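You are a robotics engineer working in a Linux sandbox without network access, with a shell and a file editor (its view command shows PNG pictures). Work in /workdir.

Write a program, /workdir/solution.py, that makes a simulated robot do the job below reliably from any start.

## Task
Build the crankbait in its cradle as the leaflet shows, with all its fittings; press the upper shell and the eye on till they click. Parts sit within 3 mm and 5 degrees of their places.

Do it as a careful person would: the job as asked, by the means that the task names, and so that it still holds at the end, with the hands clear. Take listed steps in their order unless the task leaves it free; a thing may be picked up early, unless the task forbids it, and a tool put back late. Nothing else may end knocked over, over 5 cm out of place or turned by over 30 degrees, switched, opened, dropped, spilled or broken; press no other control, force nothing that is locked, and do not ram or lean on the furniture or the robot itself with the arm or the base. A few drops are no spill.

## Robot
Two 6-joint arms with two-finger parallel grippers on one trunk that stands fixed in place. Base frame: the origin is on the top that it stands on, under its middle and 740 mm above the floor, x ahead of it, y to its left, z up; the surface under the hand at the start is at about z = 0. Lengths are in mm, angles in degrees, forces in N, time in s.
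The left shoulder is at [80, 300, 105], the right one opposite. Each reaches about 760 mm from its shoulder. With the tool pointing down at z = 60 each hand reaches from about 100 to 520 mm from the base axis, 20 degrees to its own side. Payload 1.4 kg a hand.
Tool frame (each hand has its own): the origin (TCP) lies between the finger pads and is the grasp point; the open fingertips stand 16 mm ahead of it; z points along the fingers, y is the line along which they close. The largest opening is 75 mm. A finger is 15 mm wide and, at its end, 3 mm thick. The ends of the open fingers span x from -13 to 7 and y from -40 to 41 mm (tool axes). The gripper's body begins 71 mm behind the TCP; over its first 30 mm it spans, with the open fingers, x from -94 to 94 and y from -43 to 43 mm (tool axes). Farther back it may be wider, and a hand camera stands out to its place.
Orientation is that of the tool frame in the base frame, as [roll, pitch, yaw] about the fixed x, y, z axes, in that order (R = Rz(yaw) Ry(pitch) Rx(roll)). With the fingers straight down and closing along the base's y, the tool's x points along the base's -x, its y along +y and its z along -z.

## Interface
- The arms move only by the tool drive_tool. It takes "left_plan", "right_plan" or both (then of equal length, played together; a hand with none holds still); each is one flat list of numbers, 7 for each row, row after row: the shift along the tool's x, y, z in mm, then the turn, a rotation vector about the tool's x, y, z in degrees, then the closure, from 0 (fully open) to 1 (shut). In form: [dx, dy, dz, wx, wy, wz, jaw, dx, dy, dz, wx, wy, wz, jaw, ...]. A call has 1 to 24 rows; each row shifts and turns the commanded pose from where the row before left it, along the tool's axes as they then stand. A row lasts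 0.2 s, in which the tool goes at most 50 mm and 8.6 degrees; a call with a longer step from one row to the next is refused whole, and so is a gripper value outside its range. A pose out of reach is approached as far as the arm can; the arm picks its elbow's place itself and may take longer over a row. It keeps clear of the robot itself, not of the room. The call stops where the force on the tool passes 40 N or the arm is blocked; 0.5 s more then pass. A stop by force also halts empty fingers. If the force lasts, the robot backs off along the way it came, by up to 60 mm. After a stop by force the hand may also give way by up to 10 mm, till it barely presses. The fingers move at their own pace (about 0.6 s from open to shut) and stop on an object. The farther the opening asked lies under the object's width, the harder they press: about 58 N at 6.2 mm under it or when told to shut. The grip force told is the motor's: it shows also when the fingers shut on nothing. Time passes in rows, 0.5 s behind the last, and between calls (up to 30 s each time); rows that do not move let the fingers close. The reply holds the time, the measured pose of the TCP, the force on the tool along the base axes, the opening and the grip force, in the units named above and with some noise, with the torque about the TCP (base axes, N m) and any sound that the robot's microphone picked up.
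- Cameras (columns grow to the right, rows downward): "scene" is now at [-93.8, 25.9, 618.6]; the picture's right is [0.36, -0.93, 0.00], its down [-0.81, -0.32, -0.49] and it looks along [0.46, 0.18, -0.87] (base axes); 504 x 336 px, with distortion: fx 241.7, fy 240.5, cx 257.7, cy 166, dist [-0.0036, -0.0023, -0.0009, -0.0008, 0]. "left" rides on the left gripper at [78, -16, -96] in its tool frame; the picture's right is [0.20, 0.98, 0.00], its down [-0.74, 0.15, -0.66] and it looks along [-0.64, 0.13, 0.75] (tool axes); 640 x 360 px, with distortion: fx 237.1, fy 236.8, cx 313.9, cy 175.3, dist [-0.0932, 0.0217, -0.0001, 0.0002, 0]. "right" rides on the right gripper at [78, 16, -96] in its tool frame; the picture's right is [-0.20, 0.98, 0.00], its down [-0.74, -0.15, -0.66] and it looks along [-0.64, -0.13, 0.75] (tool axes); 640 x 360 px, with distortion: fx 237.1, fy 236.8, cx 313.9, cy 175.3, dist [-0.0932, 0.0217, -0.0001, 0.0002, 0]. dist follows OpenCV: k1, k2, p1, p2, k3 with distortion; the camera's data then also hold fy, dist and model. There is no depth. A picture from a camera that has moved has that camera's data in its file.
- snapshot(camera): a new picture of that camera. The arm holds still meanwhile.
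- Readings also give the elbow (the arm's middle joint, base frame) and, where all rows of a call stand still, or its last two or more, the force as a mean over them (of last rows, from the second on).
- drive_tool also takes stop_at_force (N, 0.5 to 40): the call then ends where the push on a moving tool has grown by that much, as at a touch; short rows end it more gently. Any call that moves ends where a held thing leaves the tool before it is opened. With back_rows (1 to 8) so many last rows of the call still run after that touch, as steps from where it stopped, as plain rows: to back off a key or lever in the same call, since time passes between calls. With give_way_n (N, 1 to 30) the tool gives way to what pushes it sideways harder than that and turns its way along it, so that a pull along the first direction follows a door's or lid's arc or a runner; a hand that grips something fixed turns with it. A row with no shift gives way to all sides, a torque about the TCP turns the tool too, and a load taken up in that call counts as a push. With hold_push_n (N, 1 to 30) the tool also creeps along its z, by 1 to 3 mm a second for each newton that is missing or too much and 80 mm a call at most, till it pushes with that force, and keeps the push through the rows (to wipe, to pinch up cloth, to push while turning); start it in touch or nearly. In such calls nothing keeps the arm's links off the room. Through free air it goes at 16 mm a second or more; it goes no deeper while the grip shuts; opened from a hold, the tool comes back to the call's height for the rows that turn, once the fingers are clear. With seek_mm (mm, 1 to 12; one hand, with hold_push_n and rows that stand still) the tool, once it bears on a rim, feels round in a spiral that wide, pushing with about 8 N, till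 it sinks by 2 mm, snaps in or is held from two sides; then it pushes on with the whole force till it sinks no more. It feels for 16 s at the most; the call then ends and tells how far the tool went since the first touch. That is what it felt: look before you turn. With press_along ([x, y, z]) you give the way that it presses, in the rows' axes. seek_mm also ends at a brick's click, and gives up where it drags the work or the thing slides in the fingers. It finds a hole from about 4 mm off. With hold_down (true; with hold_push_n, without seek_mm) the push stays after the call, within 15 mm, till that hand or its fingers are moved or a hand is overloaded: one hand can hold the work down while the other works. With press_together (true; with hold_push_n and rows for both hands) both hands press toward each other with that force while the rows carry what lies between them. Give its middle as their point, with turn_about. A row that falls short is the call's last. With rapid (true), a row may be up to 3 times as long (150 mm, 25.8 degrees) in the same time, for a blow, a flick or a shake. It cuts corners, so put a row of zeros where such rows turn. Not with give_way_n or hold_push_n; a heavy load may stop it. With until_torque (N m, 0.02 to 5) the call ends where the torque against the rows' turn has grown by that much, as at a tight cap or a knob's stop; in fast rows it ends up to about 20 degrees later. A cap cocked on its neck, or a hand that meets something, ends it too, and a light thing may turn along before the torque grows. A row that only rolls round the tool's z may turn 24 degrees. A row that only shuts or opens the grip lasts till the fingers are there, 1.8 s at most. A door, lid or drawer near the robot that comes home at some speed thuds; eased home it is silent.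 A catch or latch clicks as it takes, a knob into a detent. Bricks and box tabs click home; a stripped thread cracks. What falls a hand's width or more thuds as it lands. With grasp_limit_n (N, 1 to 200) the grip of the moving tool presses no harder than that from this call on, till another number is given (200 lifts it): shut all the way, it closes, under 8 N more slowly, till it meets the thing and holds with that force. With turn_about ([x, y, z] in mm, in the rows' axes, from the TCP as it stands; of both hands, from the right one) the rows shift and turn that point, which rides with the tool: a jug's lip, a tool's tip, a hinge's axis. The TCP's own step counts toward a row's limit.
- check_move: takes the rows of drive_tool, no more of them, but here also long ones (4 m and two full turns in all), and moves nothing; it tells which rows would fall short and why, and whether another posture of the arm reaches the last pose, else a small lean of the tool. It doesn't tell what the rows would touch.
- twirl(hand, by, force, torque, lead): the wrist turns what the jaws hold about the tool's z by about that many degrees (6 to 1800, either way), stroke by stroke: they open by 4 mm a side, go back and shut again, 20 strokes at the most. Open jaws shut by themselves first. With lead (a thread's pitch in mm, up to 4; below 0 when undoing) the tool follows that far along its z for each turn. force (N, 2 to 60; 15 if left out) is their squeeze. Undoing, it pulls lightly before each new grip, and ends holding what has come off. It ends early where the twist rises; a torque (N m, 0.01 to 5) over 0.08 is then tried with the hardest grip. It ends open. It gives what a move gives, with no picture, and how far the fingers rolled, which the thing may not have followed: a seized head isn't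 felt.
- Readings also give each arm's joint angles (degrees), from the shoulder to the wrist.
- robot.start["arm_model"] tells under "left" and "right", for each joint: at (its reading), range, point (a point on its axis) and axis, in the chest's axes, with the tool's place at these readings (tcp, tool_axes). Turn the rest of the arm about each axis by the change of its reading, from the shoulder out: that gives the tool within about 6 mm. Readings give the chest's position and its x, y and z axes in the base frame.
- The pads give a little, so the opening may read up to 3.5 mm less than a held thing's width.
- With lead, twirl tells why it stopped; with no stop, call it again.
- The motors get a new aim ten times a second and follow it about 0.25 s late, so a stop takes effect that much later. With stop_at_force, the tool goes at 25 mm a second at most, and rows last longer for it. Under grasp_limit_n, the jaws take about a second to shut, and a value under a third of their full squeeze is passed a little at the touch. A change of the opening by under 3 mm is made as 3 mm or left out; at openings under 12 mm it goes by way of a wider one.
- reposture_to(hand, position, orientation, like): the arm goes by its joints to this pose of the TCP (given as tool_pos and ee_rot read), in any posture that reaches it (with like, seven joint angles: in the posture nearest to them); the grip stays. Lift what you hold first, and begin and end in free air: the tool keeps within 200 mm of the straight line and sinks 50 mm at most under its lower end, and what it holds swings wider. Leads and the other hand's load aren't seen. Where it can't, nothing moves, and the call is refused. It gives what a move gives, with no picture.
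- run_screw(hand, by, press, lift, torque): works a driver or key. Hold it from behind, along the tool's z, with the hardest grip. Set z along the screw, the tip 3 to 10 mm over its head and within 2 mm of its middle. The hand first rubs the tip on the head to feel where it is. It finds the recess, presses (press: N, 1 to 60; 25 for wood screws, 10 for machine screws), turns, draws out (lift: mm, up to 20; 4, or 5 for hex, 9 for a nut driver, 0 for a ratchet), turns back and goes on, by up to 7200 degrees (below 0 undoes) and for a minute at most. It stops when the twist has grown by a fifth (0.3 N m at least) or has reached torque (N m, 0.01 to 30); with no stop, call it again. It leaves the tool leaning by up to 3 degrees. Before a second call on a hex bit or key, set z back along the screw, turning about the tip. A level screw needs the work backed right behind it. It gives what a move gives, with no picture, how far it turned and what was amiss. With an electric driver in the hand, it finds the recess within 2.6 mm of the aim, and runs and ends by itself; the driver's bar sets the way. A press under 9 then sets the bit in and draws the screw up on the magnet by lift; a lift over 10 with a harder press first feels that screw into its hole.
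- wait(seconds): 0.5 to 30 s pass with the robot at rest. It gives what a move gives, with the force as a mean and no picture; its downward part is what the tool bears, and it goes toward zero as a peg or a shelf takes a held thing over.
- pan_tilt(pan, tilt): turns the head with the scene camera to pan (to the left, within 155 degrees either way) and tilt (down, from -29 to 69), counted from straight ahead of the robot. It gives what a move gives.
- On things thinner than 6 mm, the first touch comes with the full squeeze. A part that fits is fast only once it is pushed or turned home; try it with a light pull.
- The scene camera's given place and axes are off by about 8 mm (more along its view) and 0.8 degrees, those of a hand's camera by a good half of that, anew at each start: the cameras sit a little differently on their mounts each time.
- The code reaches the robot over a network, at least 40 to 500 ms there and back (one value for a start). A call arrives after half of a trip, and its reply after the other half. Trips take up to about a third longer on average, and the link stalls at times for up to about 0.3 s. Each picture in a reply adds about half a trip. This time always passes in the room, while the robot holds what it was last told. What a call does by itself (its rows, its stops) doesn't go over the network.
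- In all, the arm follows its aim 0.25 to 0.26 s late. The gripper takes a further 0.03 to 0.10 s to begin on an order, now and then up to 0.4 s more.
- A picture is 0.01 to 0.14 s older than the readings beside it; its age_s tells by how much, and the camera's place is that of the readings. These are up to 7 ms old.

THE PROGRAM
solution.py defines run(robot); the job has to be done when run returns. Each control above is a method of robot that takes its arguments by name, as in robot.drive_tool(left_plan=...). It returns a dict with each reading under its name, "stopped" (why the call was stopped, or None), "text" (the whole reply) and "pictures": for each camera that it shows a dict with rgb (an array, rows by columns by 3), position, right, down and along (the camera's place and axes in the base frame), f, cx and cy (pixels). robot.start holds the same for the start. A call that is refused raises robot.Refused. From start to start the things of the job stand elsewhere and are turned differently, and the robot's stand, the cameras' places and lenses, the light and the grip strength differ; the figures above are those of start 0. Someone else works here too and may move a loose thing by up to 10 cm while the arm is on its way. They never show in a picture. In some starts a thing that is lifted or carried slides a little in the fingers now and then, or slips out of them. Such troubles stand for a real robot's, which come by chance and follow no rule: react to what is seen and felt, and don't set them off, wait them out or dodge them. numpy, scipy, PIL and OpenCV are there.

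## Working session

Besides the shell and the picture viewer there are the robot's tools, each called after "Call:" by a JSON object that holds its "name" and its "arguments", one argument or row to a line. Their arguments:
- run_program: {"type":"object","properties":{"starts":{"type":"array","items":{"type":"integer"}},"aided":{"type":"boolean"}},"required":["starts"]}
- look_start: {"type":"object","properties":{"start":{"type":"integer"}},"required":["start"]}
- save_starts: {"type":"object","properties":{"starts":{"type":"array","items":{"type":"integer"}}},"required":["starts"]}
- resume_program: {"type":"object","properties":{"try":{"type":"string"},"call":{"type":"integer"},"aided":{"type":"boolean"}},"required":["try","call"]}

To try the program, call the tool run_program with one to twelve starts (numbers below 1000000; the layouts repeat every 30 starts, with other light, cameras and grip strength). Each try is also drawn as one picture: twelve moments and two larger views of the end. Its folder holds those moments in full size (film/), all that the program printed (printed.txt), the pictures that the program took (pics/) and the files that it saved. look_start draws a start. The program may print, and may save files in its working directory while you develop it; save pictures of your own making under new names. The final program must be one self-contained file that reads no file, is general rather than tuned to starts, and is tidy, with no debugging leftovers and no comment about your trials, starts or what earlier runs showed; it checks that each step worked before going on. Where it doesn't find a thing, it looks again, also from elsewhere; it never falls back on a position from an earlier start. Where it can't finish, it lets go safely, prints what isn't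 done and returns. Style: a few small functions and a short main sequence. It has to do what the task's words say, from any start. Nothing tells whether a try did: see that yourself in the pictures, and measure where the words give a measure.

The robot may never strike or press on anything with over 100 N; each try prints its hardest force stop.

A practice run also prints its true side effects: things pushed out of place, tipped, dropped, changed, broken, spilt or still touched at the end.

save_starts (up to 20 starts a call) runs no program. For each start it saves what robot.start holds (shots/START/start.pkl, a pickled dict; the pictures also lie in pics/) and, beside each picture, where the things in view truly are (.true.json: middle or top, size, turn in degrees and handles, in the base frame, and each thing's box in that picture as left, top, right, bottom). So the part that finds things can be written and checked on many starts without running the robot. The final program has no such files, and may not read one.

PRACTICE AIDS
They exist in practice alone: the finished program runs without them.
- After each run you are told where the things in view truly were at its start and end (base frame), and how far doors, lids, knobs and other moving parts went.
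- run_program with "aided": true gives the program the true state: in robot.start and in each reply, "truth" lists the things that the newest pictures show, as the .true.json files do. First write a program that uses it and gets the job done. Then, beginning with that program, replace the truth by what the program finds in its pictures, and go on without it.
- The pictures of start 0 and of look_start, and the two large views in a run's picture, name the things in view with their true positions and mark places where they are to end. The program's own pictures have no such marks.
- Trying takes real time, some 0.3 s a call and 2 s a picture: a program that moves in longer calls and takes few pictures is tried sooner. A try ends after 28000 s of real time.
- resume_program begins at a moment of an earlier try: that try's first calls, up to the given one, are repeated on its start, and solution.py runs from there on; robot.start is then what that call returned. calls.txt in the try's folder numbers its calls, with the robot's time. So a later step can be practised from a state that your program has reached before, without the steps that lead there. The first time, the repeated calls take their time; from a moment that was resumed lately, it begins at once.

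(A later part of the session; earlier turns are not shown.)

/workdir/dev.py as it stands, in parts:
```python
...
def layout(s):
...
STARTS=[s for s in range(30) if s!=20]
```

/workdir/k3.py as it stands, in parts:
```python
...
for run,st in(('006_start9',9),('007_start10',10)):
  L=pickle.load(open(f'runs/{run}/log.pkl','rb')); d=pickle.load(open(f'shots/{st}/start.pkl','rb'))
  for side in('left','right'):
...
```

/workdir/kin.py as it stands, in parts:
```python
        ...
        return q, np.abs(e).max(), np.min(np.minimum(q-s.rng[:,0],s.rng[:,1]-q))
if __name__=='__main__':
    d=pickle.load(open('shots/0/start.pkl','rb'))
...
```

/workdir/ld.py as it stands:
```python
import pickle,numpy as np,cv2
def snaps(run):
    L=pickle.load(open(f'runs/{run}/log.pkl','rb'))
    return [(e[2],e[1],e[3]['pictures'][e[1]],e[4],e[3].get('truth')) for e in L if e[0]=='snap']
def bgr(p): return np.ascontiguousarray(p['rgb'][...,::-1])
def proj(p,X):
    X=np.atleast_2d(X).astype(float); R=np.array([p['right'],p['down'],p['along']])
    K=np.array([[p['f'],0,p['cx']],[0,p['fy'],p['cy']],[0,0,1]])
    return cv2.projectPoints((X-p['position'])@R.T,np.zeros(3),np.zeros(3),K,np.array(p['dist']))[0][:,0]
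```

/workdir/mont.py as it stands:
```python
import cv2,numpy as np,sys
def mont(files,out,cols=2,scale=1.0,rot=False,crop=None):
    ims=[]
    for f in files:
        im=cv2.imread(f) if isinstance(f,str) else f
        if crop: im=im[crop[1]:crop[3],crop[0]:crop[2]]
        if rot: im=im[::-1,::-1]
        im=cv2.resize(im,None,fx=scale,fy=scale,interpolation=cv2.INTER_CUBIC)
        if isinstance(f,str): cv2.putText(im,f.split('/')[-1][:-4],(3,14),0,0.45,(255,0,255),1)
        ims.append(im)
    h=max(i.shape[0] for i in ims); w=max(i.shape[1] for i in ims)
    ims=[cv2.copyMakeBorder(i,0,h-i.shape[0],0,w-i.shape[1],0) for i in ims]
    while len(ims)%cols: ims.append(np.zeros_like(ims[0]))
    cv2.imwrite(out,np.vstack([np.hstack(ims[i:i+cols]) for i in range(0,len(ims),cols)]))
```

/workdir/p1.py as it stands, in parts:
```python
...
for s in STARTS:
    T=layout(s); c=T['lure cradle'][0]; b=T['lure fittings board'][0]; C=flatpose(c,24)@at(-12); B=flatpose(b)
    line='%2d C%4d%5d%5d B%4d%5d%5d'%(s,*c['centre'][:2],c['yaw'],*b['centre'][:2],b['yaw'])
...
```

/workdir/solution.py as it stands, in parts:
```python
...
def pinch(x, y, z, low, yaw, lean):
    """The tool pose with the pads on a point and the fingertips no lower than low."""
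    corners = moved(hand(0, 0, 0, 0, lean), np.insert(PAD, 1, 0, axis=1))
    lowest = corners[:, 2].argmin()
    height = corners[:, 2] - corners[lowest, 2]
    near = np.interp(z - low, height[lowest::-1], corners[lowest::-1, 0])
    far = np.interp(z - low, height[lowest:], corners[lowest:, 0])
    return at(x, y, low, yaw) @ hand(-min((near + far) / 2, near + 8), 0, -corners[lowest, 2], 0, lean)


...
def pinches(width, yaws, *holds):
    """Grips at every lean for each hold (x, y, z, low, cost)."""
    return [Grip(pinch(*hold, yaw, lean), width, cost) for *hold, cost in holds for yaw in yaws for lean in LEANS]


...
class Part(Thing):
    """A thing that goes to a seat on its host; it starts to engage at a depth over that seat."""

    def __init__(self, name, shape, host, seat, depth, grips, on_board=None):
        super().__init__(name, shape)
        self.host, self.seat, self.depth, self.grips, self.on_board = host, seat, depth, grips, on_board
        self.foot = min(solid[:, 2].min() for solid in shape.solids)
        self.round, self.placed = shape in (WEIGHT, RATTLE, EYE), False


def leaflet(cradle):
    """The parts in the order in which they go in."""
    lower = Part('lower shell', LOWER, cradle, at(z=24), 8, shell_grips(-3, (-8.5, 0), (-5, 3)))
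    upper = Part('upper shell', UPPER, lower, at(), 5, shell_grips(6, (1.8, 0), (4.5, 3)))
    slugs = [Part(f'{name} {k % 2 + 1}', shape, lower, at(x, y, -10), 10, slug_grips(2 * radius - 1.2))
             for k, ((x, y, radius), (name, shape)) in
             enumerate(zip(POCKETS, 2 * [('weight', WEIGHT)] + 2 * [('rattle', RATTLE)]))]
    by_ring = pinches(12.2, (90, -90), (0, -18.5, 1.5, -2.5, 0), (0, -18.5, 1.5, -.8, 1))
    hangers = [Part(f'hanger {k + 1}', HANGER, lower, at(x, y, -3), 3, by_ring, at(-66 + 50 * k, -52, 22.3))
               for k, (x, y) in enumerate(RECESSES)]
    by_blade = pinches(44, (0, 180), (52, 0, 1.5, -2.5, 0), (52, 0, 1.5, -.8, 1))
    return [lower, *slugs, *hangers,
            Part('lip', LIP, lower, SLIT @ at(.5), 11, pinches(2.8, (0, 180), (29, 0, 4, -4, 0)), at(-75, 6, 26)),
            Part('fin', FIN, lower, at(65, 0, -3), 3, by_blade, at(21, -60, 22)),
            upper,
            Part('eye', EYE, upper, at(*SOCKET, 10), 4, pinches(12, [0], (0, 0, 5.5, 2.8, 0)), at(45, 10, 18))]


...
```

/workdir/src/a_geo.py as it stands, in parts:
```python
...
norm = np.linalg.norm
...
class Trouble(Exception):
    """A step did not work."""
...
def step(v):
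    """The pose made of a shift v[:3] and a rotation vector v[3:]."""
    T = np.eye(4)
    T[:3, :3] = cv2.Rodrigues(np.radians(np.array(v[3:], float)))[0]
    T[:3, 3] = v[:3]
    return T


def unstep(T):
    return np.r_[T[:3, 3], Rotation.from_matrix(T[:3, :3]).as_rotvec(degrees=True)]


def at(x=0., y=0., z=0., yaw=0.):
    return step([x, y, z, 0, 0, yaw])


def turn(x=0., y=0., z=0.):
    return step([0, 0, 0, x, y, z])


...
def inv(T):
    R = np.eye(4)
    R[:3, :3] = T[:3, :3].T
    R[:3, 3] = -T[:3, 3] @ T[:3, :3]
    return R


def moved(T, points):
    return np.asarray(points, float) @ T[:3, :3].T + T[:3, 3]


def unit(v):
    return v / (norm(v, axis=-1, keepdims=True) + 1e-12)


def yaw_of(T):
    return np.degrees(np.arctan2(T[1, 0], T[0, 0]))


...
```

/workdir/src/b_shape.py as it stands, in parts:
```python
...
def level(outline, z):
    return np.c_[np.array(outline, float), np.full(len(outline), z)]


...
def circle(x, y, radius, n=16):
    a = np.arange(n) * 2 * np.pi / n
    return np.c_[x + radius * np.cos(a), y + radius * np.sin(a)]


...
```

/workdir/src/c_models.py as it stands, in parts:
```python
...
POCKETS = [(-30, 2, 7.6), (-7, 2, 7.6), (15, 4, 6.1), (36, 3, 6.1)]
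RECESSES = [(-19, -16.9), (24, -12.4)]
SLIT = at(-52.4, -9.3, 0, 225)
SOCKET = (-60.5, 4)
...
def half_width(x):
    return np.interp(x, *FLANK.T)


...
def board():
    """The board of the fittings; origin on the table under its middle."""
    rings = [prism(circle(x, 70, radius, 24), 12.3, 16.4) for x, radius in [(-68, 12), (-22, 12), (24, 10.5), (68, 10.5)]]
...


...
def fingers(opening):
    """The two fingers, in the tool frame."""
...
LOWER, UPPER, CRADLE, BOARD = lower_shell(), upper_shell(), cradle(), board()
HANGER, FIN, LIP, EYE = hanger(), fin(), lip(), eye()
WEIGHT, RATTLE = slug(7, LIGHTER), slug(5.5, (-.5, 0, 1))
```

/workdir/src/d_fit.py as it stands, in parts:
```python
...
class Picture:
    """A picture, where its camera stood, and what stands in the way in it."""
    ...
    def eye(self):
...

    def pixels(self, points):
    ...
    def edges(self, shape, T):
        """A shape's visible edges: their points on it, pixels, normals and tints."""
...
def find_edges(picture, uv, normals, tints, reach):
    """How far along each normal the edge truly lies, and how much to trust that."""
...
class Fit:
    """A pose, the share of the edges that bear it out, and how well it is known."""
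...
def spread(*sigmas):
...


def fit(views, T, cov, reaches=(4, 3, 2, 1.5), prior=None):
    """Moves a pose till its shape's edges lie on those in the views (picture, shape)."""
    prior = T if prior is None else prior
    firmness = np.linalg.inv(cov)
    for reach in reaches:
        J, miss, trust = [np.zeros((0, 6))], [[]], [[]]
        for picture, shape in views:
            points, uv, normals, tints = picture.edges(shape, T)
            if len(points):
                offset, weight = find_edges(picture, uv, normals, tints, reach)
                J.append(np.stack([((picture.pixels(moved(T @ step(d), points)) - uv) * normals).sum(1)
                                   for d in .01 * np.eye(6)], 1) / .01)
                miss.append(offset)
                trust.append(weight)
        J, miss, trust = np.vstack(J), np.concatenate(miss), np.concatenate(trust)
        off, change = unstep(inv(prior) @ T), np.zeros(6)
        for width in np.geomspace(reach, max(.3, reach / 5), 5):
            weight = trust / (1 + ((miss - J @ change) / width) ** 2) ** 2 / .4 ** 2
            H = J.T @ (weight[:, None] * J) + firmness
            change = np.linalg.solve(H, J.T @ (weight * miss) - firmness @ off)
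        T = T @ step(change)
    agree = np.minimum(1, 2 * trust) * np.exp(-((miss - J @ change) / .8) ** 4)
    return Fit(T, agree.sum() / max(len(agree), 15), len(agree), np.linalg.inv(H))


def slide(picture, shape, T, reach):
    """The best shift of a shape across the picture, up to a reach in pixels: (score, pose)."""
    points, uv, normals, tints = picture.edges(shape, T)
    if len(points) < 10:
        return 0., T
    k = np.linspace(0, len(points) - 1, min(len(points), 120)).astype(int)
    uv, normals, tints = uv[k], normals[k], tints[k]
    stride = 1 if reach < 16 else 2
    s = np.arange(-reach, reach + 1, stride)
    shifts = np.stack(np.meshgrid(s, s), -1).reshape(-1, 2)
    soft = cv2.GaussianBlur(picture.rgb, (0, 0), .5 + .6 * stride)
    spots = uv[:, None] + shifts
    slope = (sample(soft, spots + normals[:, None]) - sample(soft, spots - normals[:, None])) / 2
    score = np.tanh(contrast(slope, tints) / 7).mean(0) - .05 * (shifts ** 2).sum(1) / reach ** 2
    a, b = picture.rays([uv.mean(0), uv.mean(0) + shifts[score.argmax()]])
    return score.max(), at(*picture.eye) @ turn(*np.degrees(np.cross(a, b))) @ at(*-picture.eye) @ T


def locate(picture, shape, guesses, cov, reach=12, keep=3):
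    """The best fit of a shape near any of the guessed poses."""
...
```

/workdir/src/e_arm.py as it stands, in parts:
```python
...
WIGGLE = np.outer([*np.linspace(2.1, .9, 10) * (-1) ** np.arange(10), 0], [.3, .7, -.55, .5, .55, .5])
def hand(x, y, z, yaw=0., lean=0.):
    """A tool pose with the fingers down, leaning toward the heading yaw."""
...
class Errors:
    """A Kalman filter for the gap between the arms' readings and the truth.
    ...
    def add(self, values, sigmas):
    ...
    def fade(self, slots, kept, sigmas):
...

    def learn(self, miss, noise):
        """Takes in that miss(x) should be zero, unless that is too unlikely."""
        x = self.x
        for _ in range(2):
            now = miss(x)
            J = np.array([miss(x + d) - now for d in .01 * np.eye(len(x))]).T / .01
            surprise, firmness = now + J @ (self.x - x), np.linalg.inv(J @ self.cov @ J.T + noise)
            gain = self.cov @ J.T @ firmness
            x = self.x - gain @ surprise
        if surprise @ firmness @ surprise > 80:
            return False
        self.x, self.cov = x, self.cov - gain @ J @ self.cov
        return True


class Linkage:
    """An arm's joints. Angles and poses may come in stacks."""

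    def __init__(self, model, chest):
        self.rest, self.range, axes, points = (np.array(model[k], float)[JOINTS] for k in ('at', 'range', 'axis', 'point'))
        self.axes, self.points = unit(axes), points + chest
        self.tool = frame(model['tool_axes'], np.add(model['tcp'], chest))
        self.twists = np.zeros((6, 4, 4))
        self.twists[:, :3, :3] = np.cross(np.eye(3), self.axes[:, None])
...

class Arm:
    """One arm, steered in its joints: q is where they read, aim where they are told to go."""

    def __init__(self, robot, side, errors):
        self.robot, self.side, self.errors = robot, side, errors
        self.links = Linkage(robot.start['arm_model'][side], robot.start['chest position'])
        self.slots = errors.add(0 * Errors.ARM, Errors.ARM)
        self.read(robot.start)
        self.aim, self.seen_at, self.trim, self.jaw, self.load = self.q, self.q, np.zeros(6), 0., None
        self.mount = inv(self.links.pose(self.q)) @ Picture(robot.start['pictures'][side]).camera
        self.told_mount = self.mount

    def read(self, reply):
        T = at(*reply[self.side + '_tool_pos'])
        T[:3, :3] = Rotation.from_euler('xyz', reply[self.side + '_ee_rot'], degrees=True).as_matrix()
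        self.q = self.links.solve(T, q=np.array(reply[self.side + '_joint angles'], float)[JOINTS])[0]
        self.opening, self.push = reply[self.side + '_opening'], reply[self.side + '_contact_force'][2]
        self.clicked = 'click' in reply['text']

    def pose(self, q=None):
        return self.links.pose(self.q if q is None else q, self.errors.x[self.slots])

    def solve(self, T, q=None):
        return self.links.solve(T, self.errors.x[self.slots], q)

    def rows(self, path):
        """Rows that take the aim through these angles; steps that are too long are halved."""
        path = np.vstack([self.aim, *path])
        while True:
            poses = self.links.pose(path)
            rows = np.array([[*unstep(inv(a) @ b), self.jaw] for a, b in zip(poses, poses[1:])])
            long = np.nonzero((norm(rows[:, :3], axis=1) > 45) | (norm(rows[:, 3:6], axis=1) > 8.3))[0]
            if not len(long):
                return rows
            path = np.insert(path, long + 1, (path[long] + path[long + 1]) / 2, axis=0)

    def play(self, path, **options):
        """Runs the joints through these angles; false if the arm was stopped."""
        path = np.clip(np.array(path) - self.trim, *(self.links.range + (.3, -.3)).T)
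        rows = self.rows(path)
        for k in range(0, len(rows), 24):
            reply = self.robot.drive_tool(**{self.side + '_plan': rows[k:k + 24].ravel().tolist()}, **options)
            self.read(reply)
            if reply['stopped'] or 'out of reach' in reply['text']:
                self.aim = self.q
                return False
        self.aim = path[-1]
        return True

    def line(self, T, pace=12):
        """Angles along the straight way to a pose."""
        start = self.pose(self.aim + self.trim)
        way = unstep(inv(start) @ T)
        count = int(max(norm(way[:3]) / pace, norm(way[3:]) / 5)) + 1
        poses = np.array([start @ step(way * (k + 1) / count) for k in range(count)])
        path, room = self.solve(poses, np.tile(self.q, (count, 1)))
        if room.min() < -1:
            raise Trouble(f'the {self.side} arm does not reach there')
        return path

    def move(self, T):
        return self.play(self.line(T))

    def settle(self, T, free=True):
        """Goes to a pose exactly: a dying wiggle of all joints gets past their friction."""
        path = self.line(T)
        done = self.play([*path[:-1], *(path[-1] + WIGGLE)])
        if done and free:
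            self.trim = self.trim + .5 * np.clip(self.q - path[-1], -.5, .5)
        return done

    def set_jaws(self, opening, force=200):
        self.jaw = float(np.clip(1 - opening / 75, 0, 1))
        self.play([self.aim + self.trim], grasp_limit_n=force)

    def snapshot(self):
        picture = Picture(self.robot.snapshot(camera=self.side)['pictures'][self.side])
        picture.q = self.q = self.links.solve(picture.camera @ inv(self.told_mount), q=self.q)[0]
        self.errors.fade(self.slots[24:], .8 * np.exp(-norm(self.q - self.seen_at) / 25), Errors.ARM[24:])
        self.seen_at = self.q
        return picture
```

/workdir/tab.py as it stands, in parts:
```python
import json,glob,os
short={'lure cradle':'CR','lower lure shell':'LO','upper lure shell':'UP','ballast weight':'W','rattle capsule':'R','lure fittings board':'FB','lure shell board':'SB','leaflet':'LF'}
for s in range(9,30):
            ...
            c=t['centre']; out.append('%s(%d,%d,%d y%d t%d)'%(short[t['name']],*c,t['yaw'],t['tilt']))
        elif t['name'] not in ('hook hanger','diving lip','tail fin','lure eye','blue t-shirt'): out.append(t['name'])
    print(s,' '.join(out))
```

```bash
cd /workdir && python3 - <<'E'
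s=open('src/e_arm.py').read()
s=s[:s.index('class Arm:')]+'''class Arm:
    """One arm, steered in its joints: q is where they read, aim where they are told to go."""

    def __init__(self, robot, side, errors):
        self.robot, self.side, self.errors = robot, side, errors
        self.links = Linkage(robot.start['arm_model'][side], robot.start['chest position'])
        self.slots = errors.add(0 * Errors.ARM, Errors.ARM)
        self.read(robot.start)
        self.aim, self.seen_at, self.trim, self.jaw, self.load = self.q, self.q, np.zeros(6), 0., None
        self.mount = inv(self.links.pose(self.q)) @ Picture(robot.start['pictures'][side]).camera
        self.told_mount, self.parked, self.clicks = self.mount, False, 0

    def read(self, reply):
        T = at(*reply[self.side + '_tool_pos'])
        T[:3, :3] = Rotation.from_euler('xyz', reply[self.side + '_ee_rot'], degrees=True).as_matrix()
        self.q = self.links.solve(T)[0]
        self.opening, self.push = reply[self.side + '_opening'], reply[self.side + '_contact_force'][2]

    def pose(self, q):
        return self.links.pose(q, self.errors.x[self.slots])

    @property
    def T(self):
        return self.pose(self.q)

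    def solve(self, T, rounds=4):
        return self.links.solve(T, self.errors.x[self.slots], rounds)

    def rows(self, path):
        """Rows that take the aim through these angles; steps that are too long are halved."""
        path = np.vstack([self.aim, *path])
        while True:
            poses = self.links.pose(path)
            rows = np.array([[*unstep(inv(a) @ b), self.jaw] for a, b in zip(poses, poses[1:])])
            long = np.nonzero((norm(rows[:, :3], axis=1) > 45) | (norm(rows[:, 3:6], axis=1) > 8.3))[0]
            if not len(long):
                return rows
            path = np.insert(path, long + 1, (path[long] + path[long + 1]) / 2, axis=0)

    def play(self, path, **options):
        """Runs the joints through these angles; false if the arm was stopped."""
        path = np.clip(np.array(path) - self.trim, *(self.links.range + (.3, -.3)).T)
        rows, self.parked = self.rows(path), False
        for k in range(0, len(rows), 24):
            reply = self.robot.drive_tool(**{self.side + '_plan': rows[k:k + 24].ravel().tolist()}, **options)
            self.read(reply)
            self.clicks += 'click' in reply['text']
            if reply['stopped'] or 'out of reach' in reply['text']:
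                self.aim = self.q
                return False
        self.aim = path[-1]
        return True

    def line(self, T, pace=12):
        """Angles along the straight way to a pose."""
        start = self.pose(self.aim + self.trim)
        way = unstep(inv(start) @ T)
        count = int(max(norm(way[:3]) / pace, norm(way[3:]) / 5)) + 1
        path, room = self.solve(np.array([start @ step(way * (k + 1) / count) for k in range(count)]))
        if room[-1] < -1.5:
            raise Trouble(f'the {self.side} arm does not reach there')
        return path

    def move(self, T, pace=12):
        return self.play(self.line(T, pace))

    def settle(self, T, free=True):
        """Goes to a pose exactly: a dying wiggle of all joints gets past their friction."""
        for _ in range(3):
            path = self.line(T)
            self.play([*path[:-1], *(path[-1] + WIGGLE * self.links.senses)])
            miss = np.clip(self.q - path[-1], -1.5, 1.5) * free
            self.trim = self.trim + miss * np.where(abs(miss) > .45, .8, .3)
            if abs(miss).max() < .55:
                break

    def set_jaws(self, opening, force=200):
        self.jaw = float(np.clip(1 - opening / 75, 0, 1))
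        self.play([self.aim + self.trim], grasp_limit_n=force)

    def snapshot(self):
        picture = Picture(self.robot.snapshot(camera=self.side)['pictures'][self.side])
        picture.q = self.q = self.links.solve(picture.camera @ inv(self.told_mount))[0]
        self.errors.fade(self.slots[24:], .8 * np.exp(-norm(self.q - self.seen_at) / 25), Errors.ARM[24:])
        self.seen_at = self.q
        return picture
'''
s=s.replace('''class Linkage:''','''class Mark:
    """The place of a landmark, kept in the filter."""

    def __init__(self, errors, T):
        self.errors, self.slots = errors, errors.add([*T[:2, 3], yaw_of(T)], [20, 20, 8])

    @property
    def T(self):
        x, y, yaw = self.errors.x[self.slots]
        return at(x, y, 0, yaw)


class Linkage:''')
a=s.index('    def learn(self, miss, noise):'); b=s.index('class Mark:')
s=s[:a]+'''    def learn(self, miss, noise):
        """Takes in that miss() should be zero, unless that is too unlikely."""
        def miss_at(x):
            self.x = x
            return miss()

        old = x = self.x
        for _ in range(2):
            now = miss_at(x)
            J = np.array([miss_at(x + d) - now for d in .01 * np.eye(len(x))]).T / .01
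            surprise, firmness = now + J @ (old - x), np.linalg.inv(J @ self.cov @ J.T + noise)
            gain = self.cov @ J.T @ firmness
            x = old - gain @ surprise
        likely = surprise @ firmness @ surprise < 80
        self.x, self.cov = (x, self.cov - gain @ J @ self.cov) if likely else (old, self.cov)
        return likely


'''+s[b:]
open('src/e_arm.py','w').write(s)

s=open('src/d_fit.py').read()
a=s.index('def fit(views'); b=s.index('def slide(')
s=s[:a]+'''def upright(T, *sigmas):
    """A spread along the base's axes, told in the axes of a pose."""
    R = block_diag(T[:3, :3], T[:3, :3])
    return R.T @ spread(*sigmas) @ R


def fit(views, T, cov, reaches=(4, 3, 2, 1.5), prior=None):
    """Moves a pose till its shape's edges lie on those in the views (picture, shape).

    A seventh unknown takes up that all edges may seem a little too far out.
    """
    prior = T if prior is None else prior
    firmness = np.linalg.inv(block_diag(cov, .15 ** 2))
    for reach in reaches:
        J, miss, trust = [np.zeros((0, 7))], [[]], [[]]
        for picture, shape in views:
            points, uv, normals, tints = picture.edges(shape, T)
            if len(points):
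                offset, weight = find_edges(picture, uv, normals, tints, reach)
                J.append(np.stack([((picture.pixels(moved(T @ step(d), points)) - uv) * normals).sum(1) / .01
                                   for d in .01 * np.eye(6)] + [np.ones(len(uv))], 1))
                miss.append(offset)
                trust.append(weight)
        J, miss, trust = np.vstack(J), np.concatenate(miss), np.concatenate(trust)
        off, change = np.r_[unstep(inv(prior) @ T), 0], np.zeros(7)
        for width in np.geomspace(reach, max(.3, reach / 5), 5):
            weight = trust / (1 + ((miss - J @ change) / width) ** 2) ** 2 / .4 ** 2
            H = J.T @ (weight[:, None] * J) + firmness
            change = np.linalg.solve(H, J.T @ (weight * miss) - firmness @ off)
        T = T @ step(change[:6])
    agree = np.minimum(1, 2 * trust) * np.exp(-((miss - J @ change) / .8) ** 4)
    return Fit(T, agree.sum() / max(len(agree), 15), len(agree), np.linalg.inv(H)[:6, :6])


'''+s[b:]
open('src/d_fit.py','w').write(s)
E
cat > src/f_parts.py <<'E'


# ---------------------------------------------------------------- the parts and the ways to hold them

PAD = np.array([(7, -30), (7, 16), (-4.5, 16), (-47, -30)])


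class Grip:
    """A tool pose in a part's frame, and the part's width between the pads."""

    def __init__(self, T, width, cost=0.):
        self.T, self.width, self.cost = T, width, cost


def pinch(x, y, z, low, yaw, lean):
    """The tool pose with the pads on a point and the fingertips no lower than low."""
    corners = moved(hand(0, 0, 0, 0, lean), np.insert(PAD, 1, 0, axis=1))
    lowest = corners[:, 2].argmin()
    height = corners[:, 2] - corners[lowest, 2]
    near = np.interp(z - low, height[lowest::-1], corners[lowest::-1, 0])
    far = np.interp(z - low, height[lowest:], corners[lowest:, 0])
    return at(x, y, low, yaw) @ hand(-min((near + far) / 2, near + 8), 0, -corners[lowest, 2], 0, lean)


def pinches(width, yaws, *holds):
    """Grips at every lean for each hold (x, y, z, low, cost)."""
    return [Grip(pinch(*hold, yaw, lean), width, cost) for *hold, cost in holds for yaw in yaws
            for lean in range(-30, 41, 10)]


def shell_grips(z, *depths):
    return [grip for x in (-15, -30, 0, -45, 18)
            for grip in pinches(2 * half_width(x) + 1, (0, 180), *[(x, 0, z, low, cost + abs(x + 15) / 10)
                                                                   for low, cost in depths])]


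def slug_grips(width):
    return [Grip(hand(0, 0, z, 0, lean) @ at(-1.25, 0, -13.5), width, cost)
            for z, cost in [(15, 0), (17.5, 1)] for lean in range(-65, 66, 5)]


class Thing:
    """Something on the table. Its pose T, once known, may ride on an arm, a mark or another thing."""

    def __init__(self, name, shape):
        self.name, self.shape, self.anchor, self.offset, self.seen = name, shape, None, None, False

    @property
    def T(self):
        return self.offset if self.anchor is None else self.anchor.T @ self.offset

    def put(self, T, anchor=None):
        self.anchor, self.offset = anchor, T if anchor is None else inv(anchor.T) @ T


class Part(Thing):
    """A thing that goes to a seat on its host; it starts to engage at a depth over that seat."""

    def __init__(self, name, shape, host, seat, depth, grips, on_board=None):
        super().__init__(name, shape)
        self.host, self.seat, self.depth, self.grips, self.on_board = host, seat, depth, grips, on_board
        self.foot = min(solid[:, 2].min() for solid in shape.solids)
        self.slug, self.shell, self.placed = shape in (WEIGHT, RATTLE), shape in (LOWER, UPPER), False
        self.round = self.slug or shape is EYE

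    @property
    def goal(self):
        return self.host.T @ self.seat

    def twins(self, T):
        """The poses that look the same as this one."""
        turns = [turn(z=yaw) for yaw in range(0, 360, 15)] if self.round else [at()]
        flips = [at(), at(z=20) @ turn(x=180)] if self.slug else [at()]
        return np.array([T @ flip @ spin for flip in flips for spin in turns])


def leaflet(cradle):
    """The parts in the order in which they go in."""
    lower = Part('lower shell', LOWER, cradle, at(z=24), 8, shell_grips(-3, (-8.5, 0), (-5, 3)))
    upper = Part('upper shell', UPPER, lower, at(), 10, shell_grips(6, (1.8, 0), (4.5, 3)))
    slugs = [Part(f'{name} {k % 2 + 1}', shape, lower, at(x, y, -10), 10, slug_grips(2 * radius - 1.2))
             for k, ((x, y, radius), (name, shape)) in
             enumerate(zip(POCKETS, 2 * [('weight', WEIGHT)] + 2 * [('rattle', RATTLE)]))]
    by_ring = pinches(12.2, (90, -90), (0, -18.5, 1.5, -2.5, 0), (0, -20, 1.5, -2.5, 1), (0, -18.5, 1.5, -.8, 1))
    hangers = [Part(f'hanger {k + 1}', HANGER, lower, at(x, y, -3), 3, by_ring, at(-66 + 50 * k, -52, 22.3))
               for k, (x, y) in enumerate(RECESSES)]
    by_blade = pinches(44, (0, 180), (52, 0, 1.5, -2.5, 0), (52, 0, 1.5, -.8, 1))
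    return [lower, *slugs, *hangers,
            Part('lip', LIP, lower, SLIT @ at(.5), 11, pinches(2.8, (0, 180), (29, 0, 4, -4, 0)), at(-75, 6, 26)),
            Part('fin', FIN, lower, at(65, 0, -3), 3, by_blade, at(21, -60, 22)),
            upper,
            Part('eye', EYE, upper, at(*SOCKET, 10), 4, pinches(12, [0], (0, 0, 5.5, 2.8, 0)), at(45, 10, 18))]
E
cat > src/g_bench.py <<'E'


# ---------------------------------------------------------------- what is known of the table

CORNER, CELLS = np.array([-150, -750]), np.array([900, 1600])


def cells(points):
    k = np.clip((points[..., :2] - CORNER + .5).astype(int), 0, CELLS - 1)
    return k[..., 0], k[..., 1]


def grown(image, radius):
    return cv2.dilate(image, cv2.getStructuringElement(cv2.MORPH_ELLIPSE, (2 * radius + 1,) * 2))


def heap(heights, solid):
    """Raises a height map to the top of a convex solid."""
    faces = np.unique(ConvexHull(solid).equations.round(5), axis=0)
    (x0, y0, _), (x1, y1, _) = np.floor(solid.min(0)), np.ceil(solid.max(0))
    grid = np.mgrid[x0:x1 + 1, y0:y1 + 1].reshape(2, -1).T
    meet = (.5 - grid @ faces[:, :2].T - faces[:, 3]) / (faces[:, 2] + 1e-7)
    top, bottom = meet[:, faces[:, 2] >= 0].min(1), meet[:, faces[:, 2] < 0].max(1)
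    k = cells(grid[top > bottom])
    heights[k] = np.maximum(heights[k], top[top > bottom] - .5)


class Bench:
    """The arms, and the things on the table as far as they are known."""

    def __init__(self, robot):
        self.robot, self.errors = robot, Errors()
        self.arms = [Arm(robot, side, self.errors) for side in ('left', 'right')]
        self.cradle, self.board = Thing('cradle', CRADLE), Thing('board', BOARD)
        self.parts = leaflet(self.cradle)
        self.things = [self.cradle, self.board, *self.parts]
        self.clutter = np.zeros(CELLS, np.float32)

    def known(self):
        return [thing for thing in self.things if thing.offset is not None]

    def ground(self, but=None):
        """Two height maps: what a hand must not touch, and what it had better keep off."""
        heights = np.full(CELLS, -1, np.float32)
        for thing in self.known():
            if thing is not but and thing.anchor not in self.arms:
                for solid in thing.shape.solids + thing.shape.supports:
                    heap(heights, moved(thing.T, solid))
        return grown(heights, 1), np.maximum(grown(heights, 5) + 3, self.clutter)

    def mark(self, thing, T):
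        """Makes a level thing a landmark."""
        thing.anchor, thing.offset = Mark(self.errors, T), at(z=T[2, 3])

    def stage(self, picture, arm):
        """Tells a picture where its camera truly stood, and what may hide things in it."""
        picture.camera = arm.T @ arm.mount
        picture.screens = [(shape(a.opening), a.T, margin) for a in self.arms if not a.parked or a is arm
                           for shape, margin in [(fingers, 1), (palm, 3)]]
        picture.screens += [(thing.shape, thing.T, -1 if thing.shape in (LOWER, UPPER) else .5) for thing in self.known()]

    def sight(self, arm, picture, thing):
        """Learns from how a landmark shows; false if it does not show."""
        self.errors.cov[thing.anchor.slots, thing.anchor.slots] += (.05, .05, .02) if thing in self.parts else .005
        if norm(thing.T[:3, 3] - picture.eye) > 520 or len(picture.edges(thing.shape, thing.T)[0]) < 70:
            return False
        loose = spread(10, 10, 10, 4, 4, 4)
        found = locate(picture, thing.shape, [thing.T], loose, 6)
        if found.score < .6:
            found = locate(picture, thing.shape, [thing.T @ turn(z=yaw) for yaw in range(-8, 9, 2)], loose, 36)
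        if found.score < .55 or found.count < 60:
            return False
        shown = inv(found.T) @ picture.camera
        return self.errors.learn(lambda: unstep(shown @ inv(arm.T @ arm.mount) @ thing.T),
                                 3 * found.cov + spread(.1, .1, .1, .1, .1, .05))

    def look(self, arm):
        """Takes a picture with a hand's camera and sets the arm's errors by the landmarks in it."""
        picture = arm.snapshot()
        for thing in self.things:
            if isinstance(thing.anchor, Mark):
                self.stage(picture, arm)
                thing.seen = self.sight(arm, picture, thing)
        self.stage(picture, arm)
        return picture
E
cat > src/h_plan.py <<'E'


# ---------------------------------------------------------------- planning

GAP, HOVER = 6, 36
PARKED = np.array([0, -70, 115, 86, 90, 0])


def hand_cloud():
    """Points on the hand with its fingers shut, and the way that each goes as they open."""
    finger = [(x, y, z) for z in (16, 13, 10, 6, 2, -3, -9, -16, -23, -30, -38)
              for x in np.linspace(7, np.interp(z, [-46, -30, -9, 16], [-70, -47, -27, -4.5]), 5)
              for y in np.linspace(0, GAP + np.interp(z, [-46, -30, -9, 16], [30, 16.2, 7.7, 2.8]), 3)]
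    body = [*itertools.product(np.linspace(-90, 7, 9), np.linspace(-52, 52, 9), [-46]),
            *itertools.product((62, 78, 94), (-32, 0, 32), (-80, -112)),
            *np.vstack([level(circle(-44, 0, 42, 8), z) for z in (-100, -150, -200)])]
    return (np.vstack([finger, np.multiply(finger, (1, -1, 1)), body]),
            np.repeat([(0, .5, 0), (0, -.5, 0), (0, 0, 0)], [len(finger), len(finger), len(body)], axis=0))


HAND, SPREAD = hand_cloud()


def sunk(maps, tools, clouds):
    """How deep the points that ride on each tool pose lie under each height map."""
    points = clouds @ tools[:, :3, :3].swapaxes(1, 2) + tools[:, None, :3, 3]
    k = cells(points)
    return [(heights[k] - points[..., 2]).max(1) for heights in maps]


def effort(arm, tools, widths, ground, hover=HOVER):
    """How awkward each tool pose is; infinite where it cannot be had."""
    shape, widths = tools.shape[:-2], np.broadcast_to(widths, tools.shape[:-2]).ravel()
    tools = tools.reshape(-1, 4, 4)
    cost = np.full(len(tools), np.inf)
    likely = np.nonzero((arm.links.solve(tools, rounds=0)[1] > -8) & (tools[:, 2, 2] < -.5))[0]
    for k in np.array_split(likely, len(likely) // 1000 + 1):
        room = np.minimum(arm.solve(tools[k], 2)[1] - 2.5, arm.solve(at(z=hover) @ tools[k], 2)[1])
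        hard, soft = sunk(ground, tools[k], HAND + widths[k, None, None] * SPREAD)
        steep = np.maximum(-tools[k, 2, :3] @ unit(np.array([-78, 0, 112])), .2)
        cost[k] = np.where((room > 0) & (hard < .1), np.minimum(1 / steep ** 2 - 1, 7) + 4 * (1 + tools[k, 2, 2])
                           + np.maximum(8 - room, 0) / 3 + np.maximum(soft, 0) / 4, np.inf)
    return cost.reshape(shape)


def free_spots(part, ground):
    """Places on the bare mat with room for a part and the fingers."""
    room = cv2.distanceTransform((ground[1] < 3).astype(np.uint8), cv2.DIST_L2, 5)
    spots = np.mgrid[130:460:35, -330:460:35].reshape(2, -1).T
    size = max(norm(solid[:, :2], axis=1).max() for solid in part.shape.solids)
    room = room[cells(spots)] - size
    spots = spots[room > min(25, np.sort(room)[-6])]
    return spots[np.argsort(norm(spots - (200, 0), axis=1))[:30]]


def route(bench, part):
    """A part's next move, to its seat or to a stop on the mat: arm, grip, pose to take, pose to leave, is it the seat."""
    ground, holder = bench.ground(part), part.anchor if part.anchor in bench.arms else None
    grips = part.grips + ([Grip(inv(part.offset), holder.opening)] if holder else [])
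    G, widths, extra = (np.array([getattr(grip, key) for grip in grips]) for key in ('T', 'width', 'cost'))

    def table(poses, wanted):
        cost = np.full(poses.shape[:-2] + wanted.shape, np.inf)
        for a, (arm, k) in enumerate(zip(bench.arms, wanted)):
            cost[..., a, k] = effort(arm, poses[..., None, :, :] @ G[k], widths[k], ground) + extra[k] / 2
        return cost

    every = np.ones((2, len(grips)), bool)
    starts, ends = part.twins(part.T), part.twins(at(z=3 * part.slug) @ part.goal)
    take, give = table(starts, every & (not holder)), table(ends, every)
    if holder:
        take[0, bench.arms.index(holder), -1] = 0
    total = take.min(0) + give
    seats, bother = len(ends), 20 if part.shape is LIP else 7 if part.slug else 12
    if total.min() > bother + 2:
        stops = np.array([[at(*spot, -part.foot, yaw) for yaw in range(0, 360, 15)] for spot in free_spots(part, ground)])
        onward = (table(stops, np.isfinite(give.min(0))) + give.min(0)).min((2, 3))
        onward = onward.min(1, keepdims=True) if part.round else onward
        onward = np.minimum(onward, 40 + norm(stops[..., :3, 3] - part.goal[:3, 3], axis=-1) / 20)
        for tilt in (0, -8, 8, -16, 16) if part.slug and abs(part.T[2, 2]) < .8 or part.slug and holder else (0,):
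            leave = at(z=abs(tilt) / 9) @ stops @ turn(y=tilt)
            cost = take.min(0) + table(at(z=2) @ leave, np.isfinite(take.min(0))) + onward[..., None, None]
            total = np.concatenate([total, cost.reshape(-1, *every.shape) + bother + (tilt / 10) ** 2])
            ends = np.concatenate([ends, leave.reshape(-1, 4, 4)])
    if not np.isfinite(total.min()):
        raise Trouble(f'no hand can move the {part.name}')
    end, a, g = np.unravel_index(total.argmin(), total.shape)
    return bench.arms[a], grips[g], starts[take[:, a, g].argmin()], ends[end], end < seats


def swing(bench, arm, goal):
    """Takes an arm to joint angles, over what stands on the table."""
    cloud = HAND + arm.opening * SPREAD
    if arm.load:
        cloud = np.vstack([cloud, *(moved(arm.load.offset, solid) for solid in arm.load.shape.solids)])
    start, ground = arm.aim + arm.trim, bench.ground()[1:]
    s = np.linspace(0, 1, 41)[:, None]
    bump, options = np.minimum(1, 6 * np.minimum(s, 1 - s)), []
    for lift in (0, 3, 6, 10, 15, 22, 30, 40):
        path = start + (goal - start) * (np.clip(1.25 * s - .125, 0, 1) if lift else s) - bump * [0, lift, 0, 0, 0, 0]
        path[:, 1] = np.maximum(path[:, 1], -80)
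        poses = arm.pose(path)
        away = np.minimum(*(norm(poses[:, :2, 3] - end[:2, 3], axis=1) for end in poses[[0, -1]]))
        depth = sunk(ground, poses, cloud)[0] + np.minimum(8 + away / 2, 30)
        options.append((np.maximum(depth, 0).sum() + lift, lift, path, poses))
    _, _, path, poses = min(options, key=lambda option: option[:2])
    hops = np.array([unstep(inv(a) @ b) for a, b in zip(poses, poses[1:])])
    rows = np.r_[0, np.cumsum(np.maximum(norm(hops[:, :3], axis=1) / 38, norm(hops[:, 3:], axis=1) / 7.5) + 1e-6)]
    marks = np.linspace(0, rows[-1], int(rows[-1]) + 2)[1:]
    if not arm.play(np.array([np.interp(marks, rows, angles) for angles in path.T]).T):
        raise Trouble(f'the {arm.side} arm was stopped on its way')


def park(bench, arm):
    if not arm.parked:
        swing(bench, arm, PARKED)
        arm.parked = True


def travel(bench, arm, T):
    """Takes a hand to a pose in free air, with the other one out of the way."""
    park(bench, bench.arms[arm is bench.arms[0]])
    swing(bench, arm, arm.solve(T)[0])


def view(bench, point, distance, arms=None, shun=None):
    """Looks at a point from a distance, if told so from another side than that of an earlier eye."""
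    ground, options = bench.ground(), []
    turned = np.array([hand(0, 0, 0, yaw, lean) for yaw in range(0, 360, 15) for lean in range(-30, 41, 5)])
    for arm in arms or bench.arms:
        cameras, tools = turned @ arm.mount, turned.copy()
        rays = cameras[:, :3, :3] @ unit(np.array([0, -.35, 1]))
        tools[:, :3, 3] = point - distance * rays - cameras[:, :3, 3]
        cost = effort(arm, tools, 75, [heights + 25 for heights in ground], 0) + 3 * arm.parked
        cost += abs(arm.links.solve(tools, rounds=0)[0] - arm.q).max(1) / 100
        if shun is not None:
            cost += 12 * np.maximum(0, 1 - norm(rays - unit(point - shun), axis=1) / .6)
        options.append((cost.min(), arm, tools[cost.argmin()]))
    cost, arm, T = min(options, key=lambda option: option[0])
    if not np.isfinite(cost):
        raise Trouble('no hand camera can look there')
    travel(bench, arm, T)
    return bench.look(arm)
E
cat > p2.py <<'E'
from dev import *
import time
class FakeRobot:
    def __init__(s,st): s.start=pickle.load(open(f'shots/{st}/start.pkl','rb'))
exec(open('x_truth.py').read())
def bench_of(st):
    b=Bench(FakeRobot(st)); set_truth(b,[t for v in layout(st).values() for t in v]); return b
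def lean_of(T): return np.degrees(np.arcsin(T[2,0]*-1))
if __name__=='__main__':
  for st in [int(a) for a in sys.argv[1:]] or STARTS:
    b=bench_of(st); line='%2d'%st; t=time.time()
    for p in b.parts:
        if p.offset is None: line+=' %s:?'%p.name[:1]
        else:
          txt=''
          for k in range(3):
            try: arm,g,s,e,seat=route(b,p)
            except Trouble: txt+='XXX'; break
            txt+='%s%d/%d'%(arm.side[0].upper(),lean_of(s@g.T),lean_of(e@g.T))
            if seat: break
            txt+='>(%d,%d)'%tuple(e[:2,3]); p.put(at(*e[:2,3],-p.foot,yaw_of(e)))
          line+=' %s:%s'%(p.name[:2],txt)
        p.put(p.goal)
    print(line,'%.0fs'%(time.time()-t),flush=True)
E
cat > x_truth.py <<'E'
NAMES={'lower shell':'lower lure shell','upper shell':'upper lure shell','weight':'ballast weight','rattle':'rattle capsule','hanger':'hook hanger','lip':'diving lip','fin':'tail fin','eye':'lure eye'}
def set_truth(b,things):
    by={}
    for t in things:
        if not any(norm(np.subtract(t['centre'],u['centre']))<3 for u in by.get(t['name'],[])): by.setdefault(t['name'],[]).append(t)
    c=by['lure cradle'][0]; b.mark(b.cradle,at(*c['centre'][:2],0,c['yaw'])@at(-12))
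    c=by['lure fittings board'][0]; b.mark(b.board,at(*c['centre'][:2],0,c['yaw']))
    for p in b.parts:
        if p.on_board is not None: p.put(b.board.T@p.on_board,b.board); continue
        L=by.get(NAMES.get(p.name) or NAMES[p.name[:-2]],[])
        if not L: continue
        t=L.pop(0); c=t['centre']
        if p.slug: p.put(at(*c,t['yaw'])@turn(y=90 if t['tilt']>45 else 0)@at(z=-10))
        else: p.put(at(*c,t['yaw'])@at(z=4.5 if p.shape is LOWER else -7))
    g=np.stack(np.mgrid[:CELLS[0],:CELLS[1]],-1)+CORNER
    for t in by.get('leaflet',[]):
        l=moved(inv(at(*t['centre'][:2],0,t['yaw'])),np.dstack([g,0*g[...,0]]))
        b.clutter=np.maximum(b.clutter,np.clip(3*np.minimum(210-abs(l[...,0]),l[...,1]+96),0,300)).astype(np.float32)
    for t in by.get('lure shell board',[]):
        l=moved(inv(at(*t['centre'][:2],0,t['yaw'])),np.dstack([g,0*g[...,0]]))
        b.clutter=np.maximum(b.clutter,18*((abs(l[...,0])<93)&(abs(l[...,1])<103))).astype(np.float32)
    for t in by.get('blue t-shirt',[]):
        b.clutter=np.maximum(b.clutter,np.clip(3*(115-norm(g-t['centre'][:2],axis=-1)),0,110)).astype(np.float32)
    for y in(300,-300): b.clutter=np.maximum(b.clutter,np.clip(3*(85-norm(g-(40,y),axis=-1)),0,150)).astype(np.float32)
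E
timeout 560 python3 p2.py
```

```text
 0 lo:L-9/-9 we:R-19/-19 we:L40/-41>(200,-15)L-14/-14 ra:R-24/-24 ra:R-19/-19 ha:L0/0 ha:L10/10 li:R-29/-29 fi:R-19/-19 up:L0/0 ey:R-9/-9>(165,125)L-9/-9>(165,125)L-9/-9>(165,125) 13s
 1 lo:L10/10 we:R-35/55 we:R-14/-14 ra:R-14/-14 ra:R-14/-14 ha:R0/0 ha:R10/10 li:R-9/-9 fi:R10/10 up:L-9/-9>(130,-15)R-9/-9 ey:R-9/-9>(200,-50)L-9/-9>(200,-50)L-9/-9>(200,-50) 14s
 2 lo:L0/0 we:L-24/-24 we:L-19/-19 ra:L-14/-14 ra:R-29/-29 ha:L0/0 ha:L10/10 li:L10/10 fi:R10/10 up:L10/10 ey:R-19/-19>(200,195)L-9/-9>(200,195)L-9/-9>(200,195) 5s
 3 lo:L0/0 we:R-14/-14 we:R-14/-14 ra:R-4/-4 ra:R-4/-4 ha:R0/0 ha:R10/10 li:R-9/-9 fi:R10/10 up:L-9/-9>(130,-15)R0/0 ey:R-9/-9>(270,55)L-9/-9>(270,55)L-9/-9>(270,55) 7s
 4 lo:L-9/-9>(165,20)L-9/-9 we:R-29/-29 we:R-29/-29 ra:R-44/-44 ra:L-9/-9 ha:L-19/-19 ha:R30/30 li:L10/10 fi:L30/30 up:L10/10>(165,20)L-9/-9 ey:R-9/-9>(235,90)L-9/-9>(235,90)L-9/-9>(235,90) 10s
 5 lo:L-9/-9 we:L-14/-14 we:L-14/-14 ra:L-14/-14 ra:L-44/-44 ha:R-9/-9>(200,-15)L0/0 ha:R-9/-9>(200,-15)L20/20 li:R-29/-29 fi:L29/30 up:L-9/-9 ey:R-9/-9>(305,20)L-9/-9>(305,20)L-9/-9>(305,20) 8s
 6 lo:R0/0 we:R-14/-14 we:R-4/-4 ra:R-9/-9 r:? ha:R0/0 ha:R10/10 li:R-9/-9 fi:R0/0 up:L-9/-9>(200,-50)R-9/-9 ey:R-9/-9>(200,-120)R-9/-9>(200,-120)R-9/-9>(200,-120) 5s
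 7 lo:L-9/-9 we:R-19/-19 we:L-14/-14 ra:L-14/-14 r:? ha:R20/20 ha:R29/30 li:L-19/-19 fi:L20/20 up:L-9/-9 ey:R-9/-9>(200,90)L-9/-9>(200,90)L-9/-9>(200,90) 3s
 8 lo:L-9/-9 we:L-14/-14 we:R-14/-14>(200,-15)L-9/-9 ra:L-14/-14 ra:R40/-41>(200,-15)L0/0 ha:L0/0 ha:L10/10 li:L10/10 fi:R-9/-9>(165,55)L-9/-9 up:L-9/-9 ey:R-9/-9>(305,90)L-9/-9>(305,90)L-9/-9>(305,90) 12s
 9 lo:L-9/-9 we:R-14/-14 we:R-14/-14 ra:R-14/-14 ra:R-14/-14 ha:R0/0 ha:R0/0 li:R0/0 fi:R-9/-9 up:L-9/-9 ey:R-9/-9>(165,90)L-9/-9>(340,160)L-9/-9>(340,160) 4s
10 lo:L40/40>(235,-260)R40/40 we:L-9/-9 we:L-14/-14 ra:L-29/-29 ra:L-4/-4 ha:L-19/-19 ha:L10/10 li:L10/10 fi:R-29/-29 up:L-9/-9 ey:L-9/-9>(375,90)L-9/-9>(375,90)L-9/-9>(375,90) 13s
11 lo:L-9/-9 we:L-9/-9 we:XXX ra:L-14/-14 ra:R-29/-29 ha:R10/10 ha:R29/30 li:R10/10 fi:L20/20 up:L20/20 ey:R-9/-9>(270,55)L-9/-9>(270,55)L-9/-9>(270,55) 7s
12 lo:L-9/-9>(165,-50)L-9/-9 we:XXX we:L-14/-14 ra:R-19/-19 r:? ha:L-19/-19 ha:R10/10 li:R10/10 fi:L20/20 up:L20/20>(165,-50)L-9/-9 ey:R-9/-9>(200,20)L-9/-9>(200,20)L-9/-9>(200,20) 18s
13 lo:L-9/-9>(130,90)L-9/-9 we:R-24/-24 we:R-24/-24 ra:R-19/-19 ra:R40/-49 ha:L0/0 ha:L10/10 li:R0/0>(165,55)L-9/-9 fi:L10/10 up:L-9/-9 ey:R-9/-9>(165,160)L-9/-9>(165,160)L-9/-9>(165,160) 13s
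14 lo:L-9/-9 we:R45/-44 we:R-14/-14 ra:L-34/55 r:? ha:L0/0 ha:L10/10 li:L0/0 fi:L20/20 up:L-9/-9 ey:L-9/-9>(165,230)L-9/-9>(165,230)L-9/-9>(165,230) 15s
15 lo:L0/0 we:R-29/-29 we:L-24/-24 ra:L-34/-34 ra:L-24/-24 ha:L0/0 ha:R-9/-9>(200,20)L-19/-19 li:L10/10 fi:R-9/-9>(165,55)L-9/-9 up:L-9/-9>(130,20)L0/0 ey:R-9/-9>(340,20)L-9/-9>(340,20)L-9/-9>(340,20) 10s
16 lo:L-19/-19 we:R-29/-29 we:R-19/-19 ra:R-14/-14 ra:R-9/-9 ha:L0/0 ha:R10/10 li:R-9/-9>(200,20)L-9/-9 fi:R0/0 up:L0/0 ey:R-9/-9>(235,125)L-9/-9>(235,125)L-9/-9>(235,125) 6s
17 lo:L-19/-19 we:R-14/-14 we:R-14/-14 ra:R-4/-4 r:? ha:R0/0 ha:R-19/-19 li:R-9/-9 fi:R10/10 up:L-9/-9 ey:R-9/-9>(270,-50)R-9/-9>(270,-50)R-9/-9>(270,-50) 4s
18 l:? we:L-14/-14 we:L-29/-29 ra:L-14/-14 ra:L-14/-14 ha:L0/0 ha:L-9/-9>(165,-15)L20/20 li:L10/10 fi:R-9/-9>(130,20)L-9/-9 up:L-9/-9 ey:R-9/-9>(235,90)L-9/-9>(235,90)L-9/-9>(235,90) 8s
19 lo:L-9/-9 we:R-19/-19 we:R25/25 ra:L-14/-14 ra:L-14/-14 ha:R-9/-9>(200,-15)L0/0 ha:R-9/-9>(200,-15)L20/20 li:R10/10 fi:L29/30 up:L-9/-9 ey:R-9/-9>(270,90)L-9/-9>(270,90)L-9/-9>(270,90) 13s
21 lo:L-19/-19 we:R-19/-19 we:L40/-49 ra:L-9/-9 ra:L-14/-14 ha:R20/20 ha:R29/30 li:R10/10 fi:L10/10 up:L-9/-9 ey:L-9/-9>(130,160)L-9/-9>(130,160)L-9/-9>(130,160) 12s
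22 lo:L-9/-9 we:L-14/-14 we:L-14/-14 ra:L-19/-19 ra:L-9/-9 ha:L-9/-9 ha:L-19/-19 li:R10/10 fi:L20/20 up:L30/30>(235,-260)R20/20 ey:L-9/-9>(165,160)L-9/-9>(165,160)L-9/-9>(165,160) 13s
23 lo:L-9/-9 we:R-14/-14 we:L-24/-24 ra:L-14/-14 ra:R-9/-9 ha:R0/0 ha:R10/10 li:R0/0 fi:L20/20 up:L-9/-9 ey:R-9/-9>(165,90)L-9/-9>(165,90)L-9/-9>(165,90) 7s
24 lo:L-9/-9 we:L-19/-19 we:L-14/-14 ra:L-14/-14 ra:L-14/-14 ha:L0/0 ha:L20/20 li:L10/10 fi:L10/10 up:L-9/-9 ey:L-9/-9>(235,55)L-9/-9>(235,55)L-9/-9>(235,55) 7s
25 lo:L0/0 we:R-19/-19 we:R-19/-19 ra:L-14/-14 ra:L-4/-4 ha:L0/0 ha:L10/10 li:L10/10 fi:R-19/-19 up:L10/10 ey:R-9/-9>(200,20)L-9/-9>(200,195)L-9/-9>(200,195) 5s
26 lo:L40/39>(235,-295)R-9/-9>(235,-295)L30/30 we:L-14/-14 we:L-14/-14 ra:L-14/-14 ra:L-14/-14 ha:L0/0 ha:L10/10 li:L10/10 fi:L10/10 up:L-9/-9 ey:L-9/-9>(200,125)L-9/-9>(200,125)L-9/-9>(200,125) 18s
27 lo:L-9/-9 we:L-14/-14 we:R-14/-14 ra:R-9/-9 ra:R-14/-14 ha:L0/0 ha:R10/10 li:L10/10 fi:R-19/-19 up:L10/10 ey:L-19/-19>(165,195)L-9/-9>(165,195)L-9/-9>(165,195) 6s
28 lo:L-9/-9 we:XXX we:R-14/-14 ra:R-14/-14 ra:R-14/-14 ha:L-19/-19 ha:L10/10 li:L10/10 fi:R-19/-19 up:L10/10 ey:R-9/-9>(445,20)L-9/-9>(445,20)L-9/-9>(445,20) 10s
29 lo:L-9/-9>(130,55)L-9/-9 we:L-19/-19 we:R-24/-24 ra:L-29/-29 ra:L-14/-14 ha:L-19/-19 ha:R-9/-9>(200,-15)L-19/-19 li:L10/10 fi:R-9/-9>(165,-15)L-9/-9 up:L20/20 ey:R-9/-9>(270,90)L-9/-9>(270,90)L-9/-9>(270,90) 17s
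```

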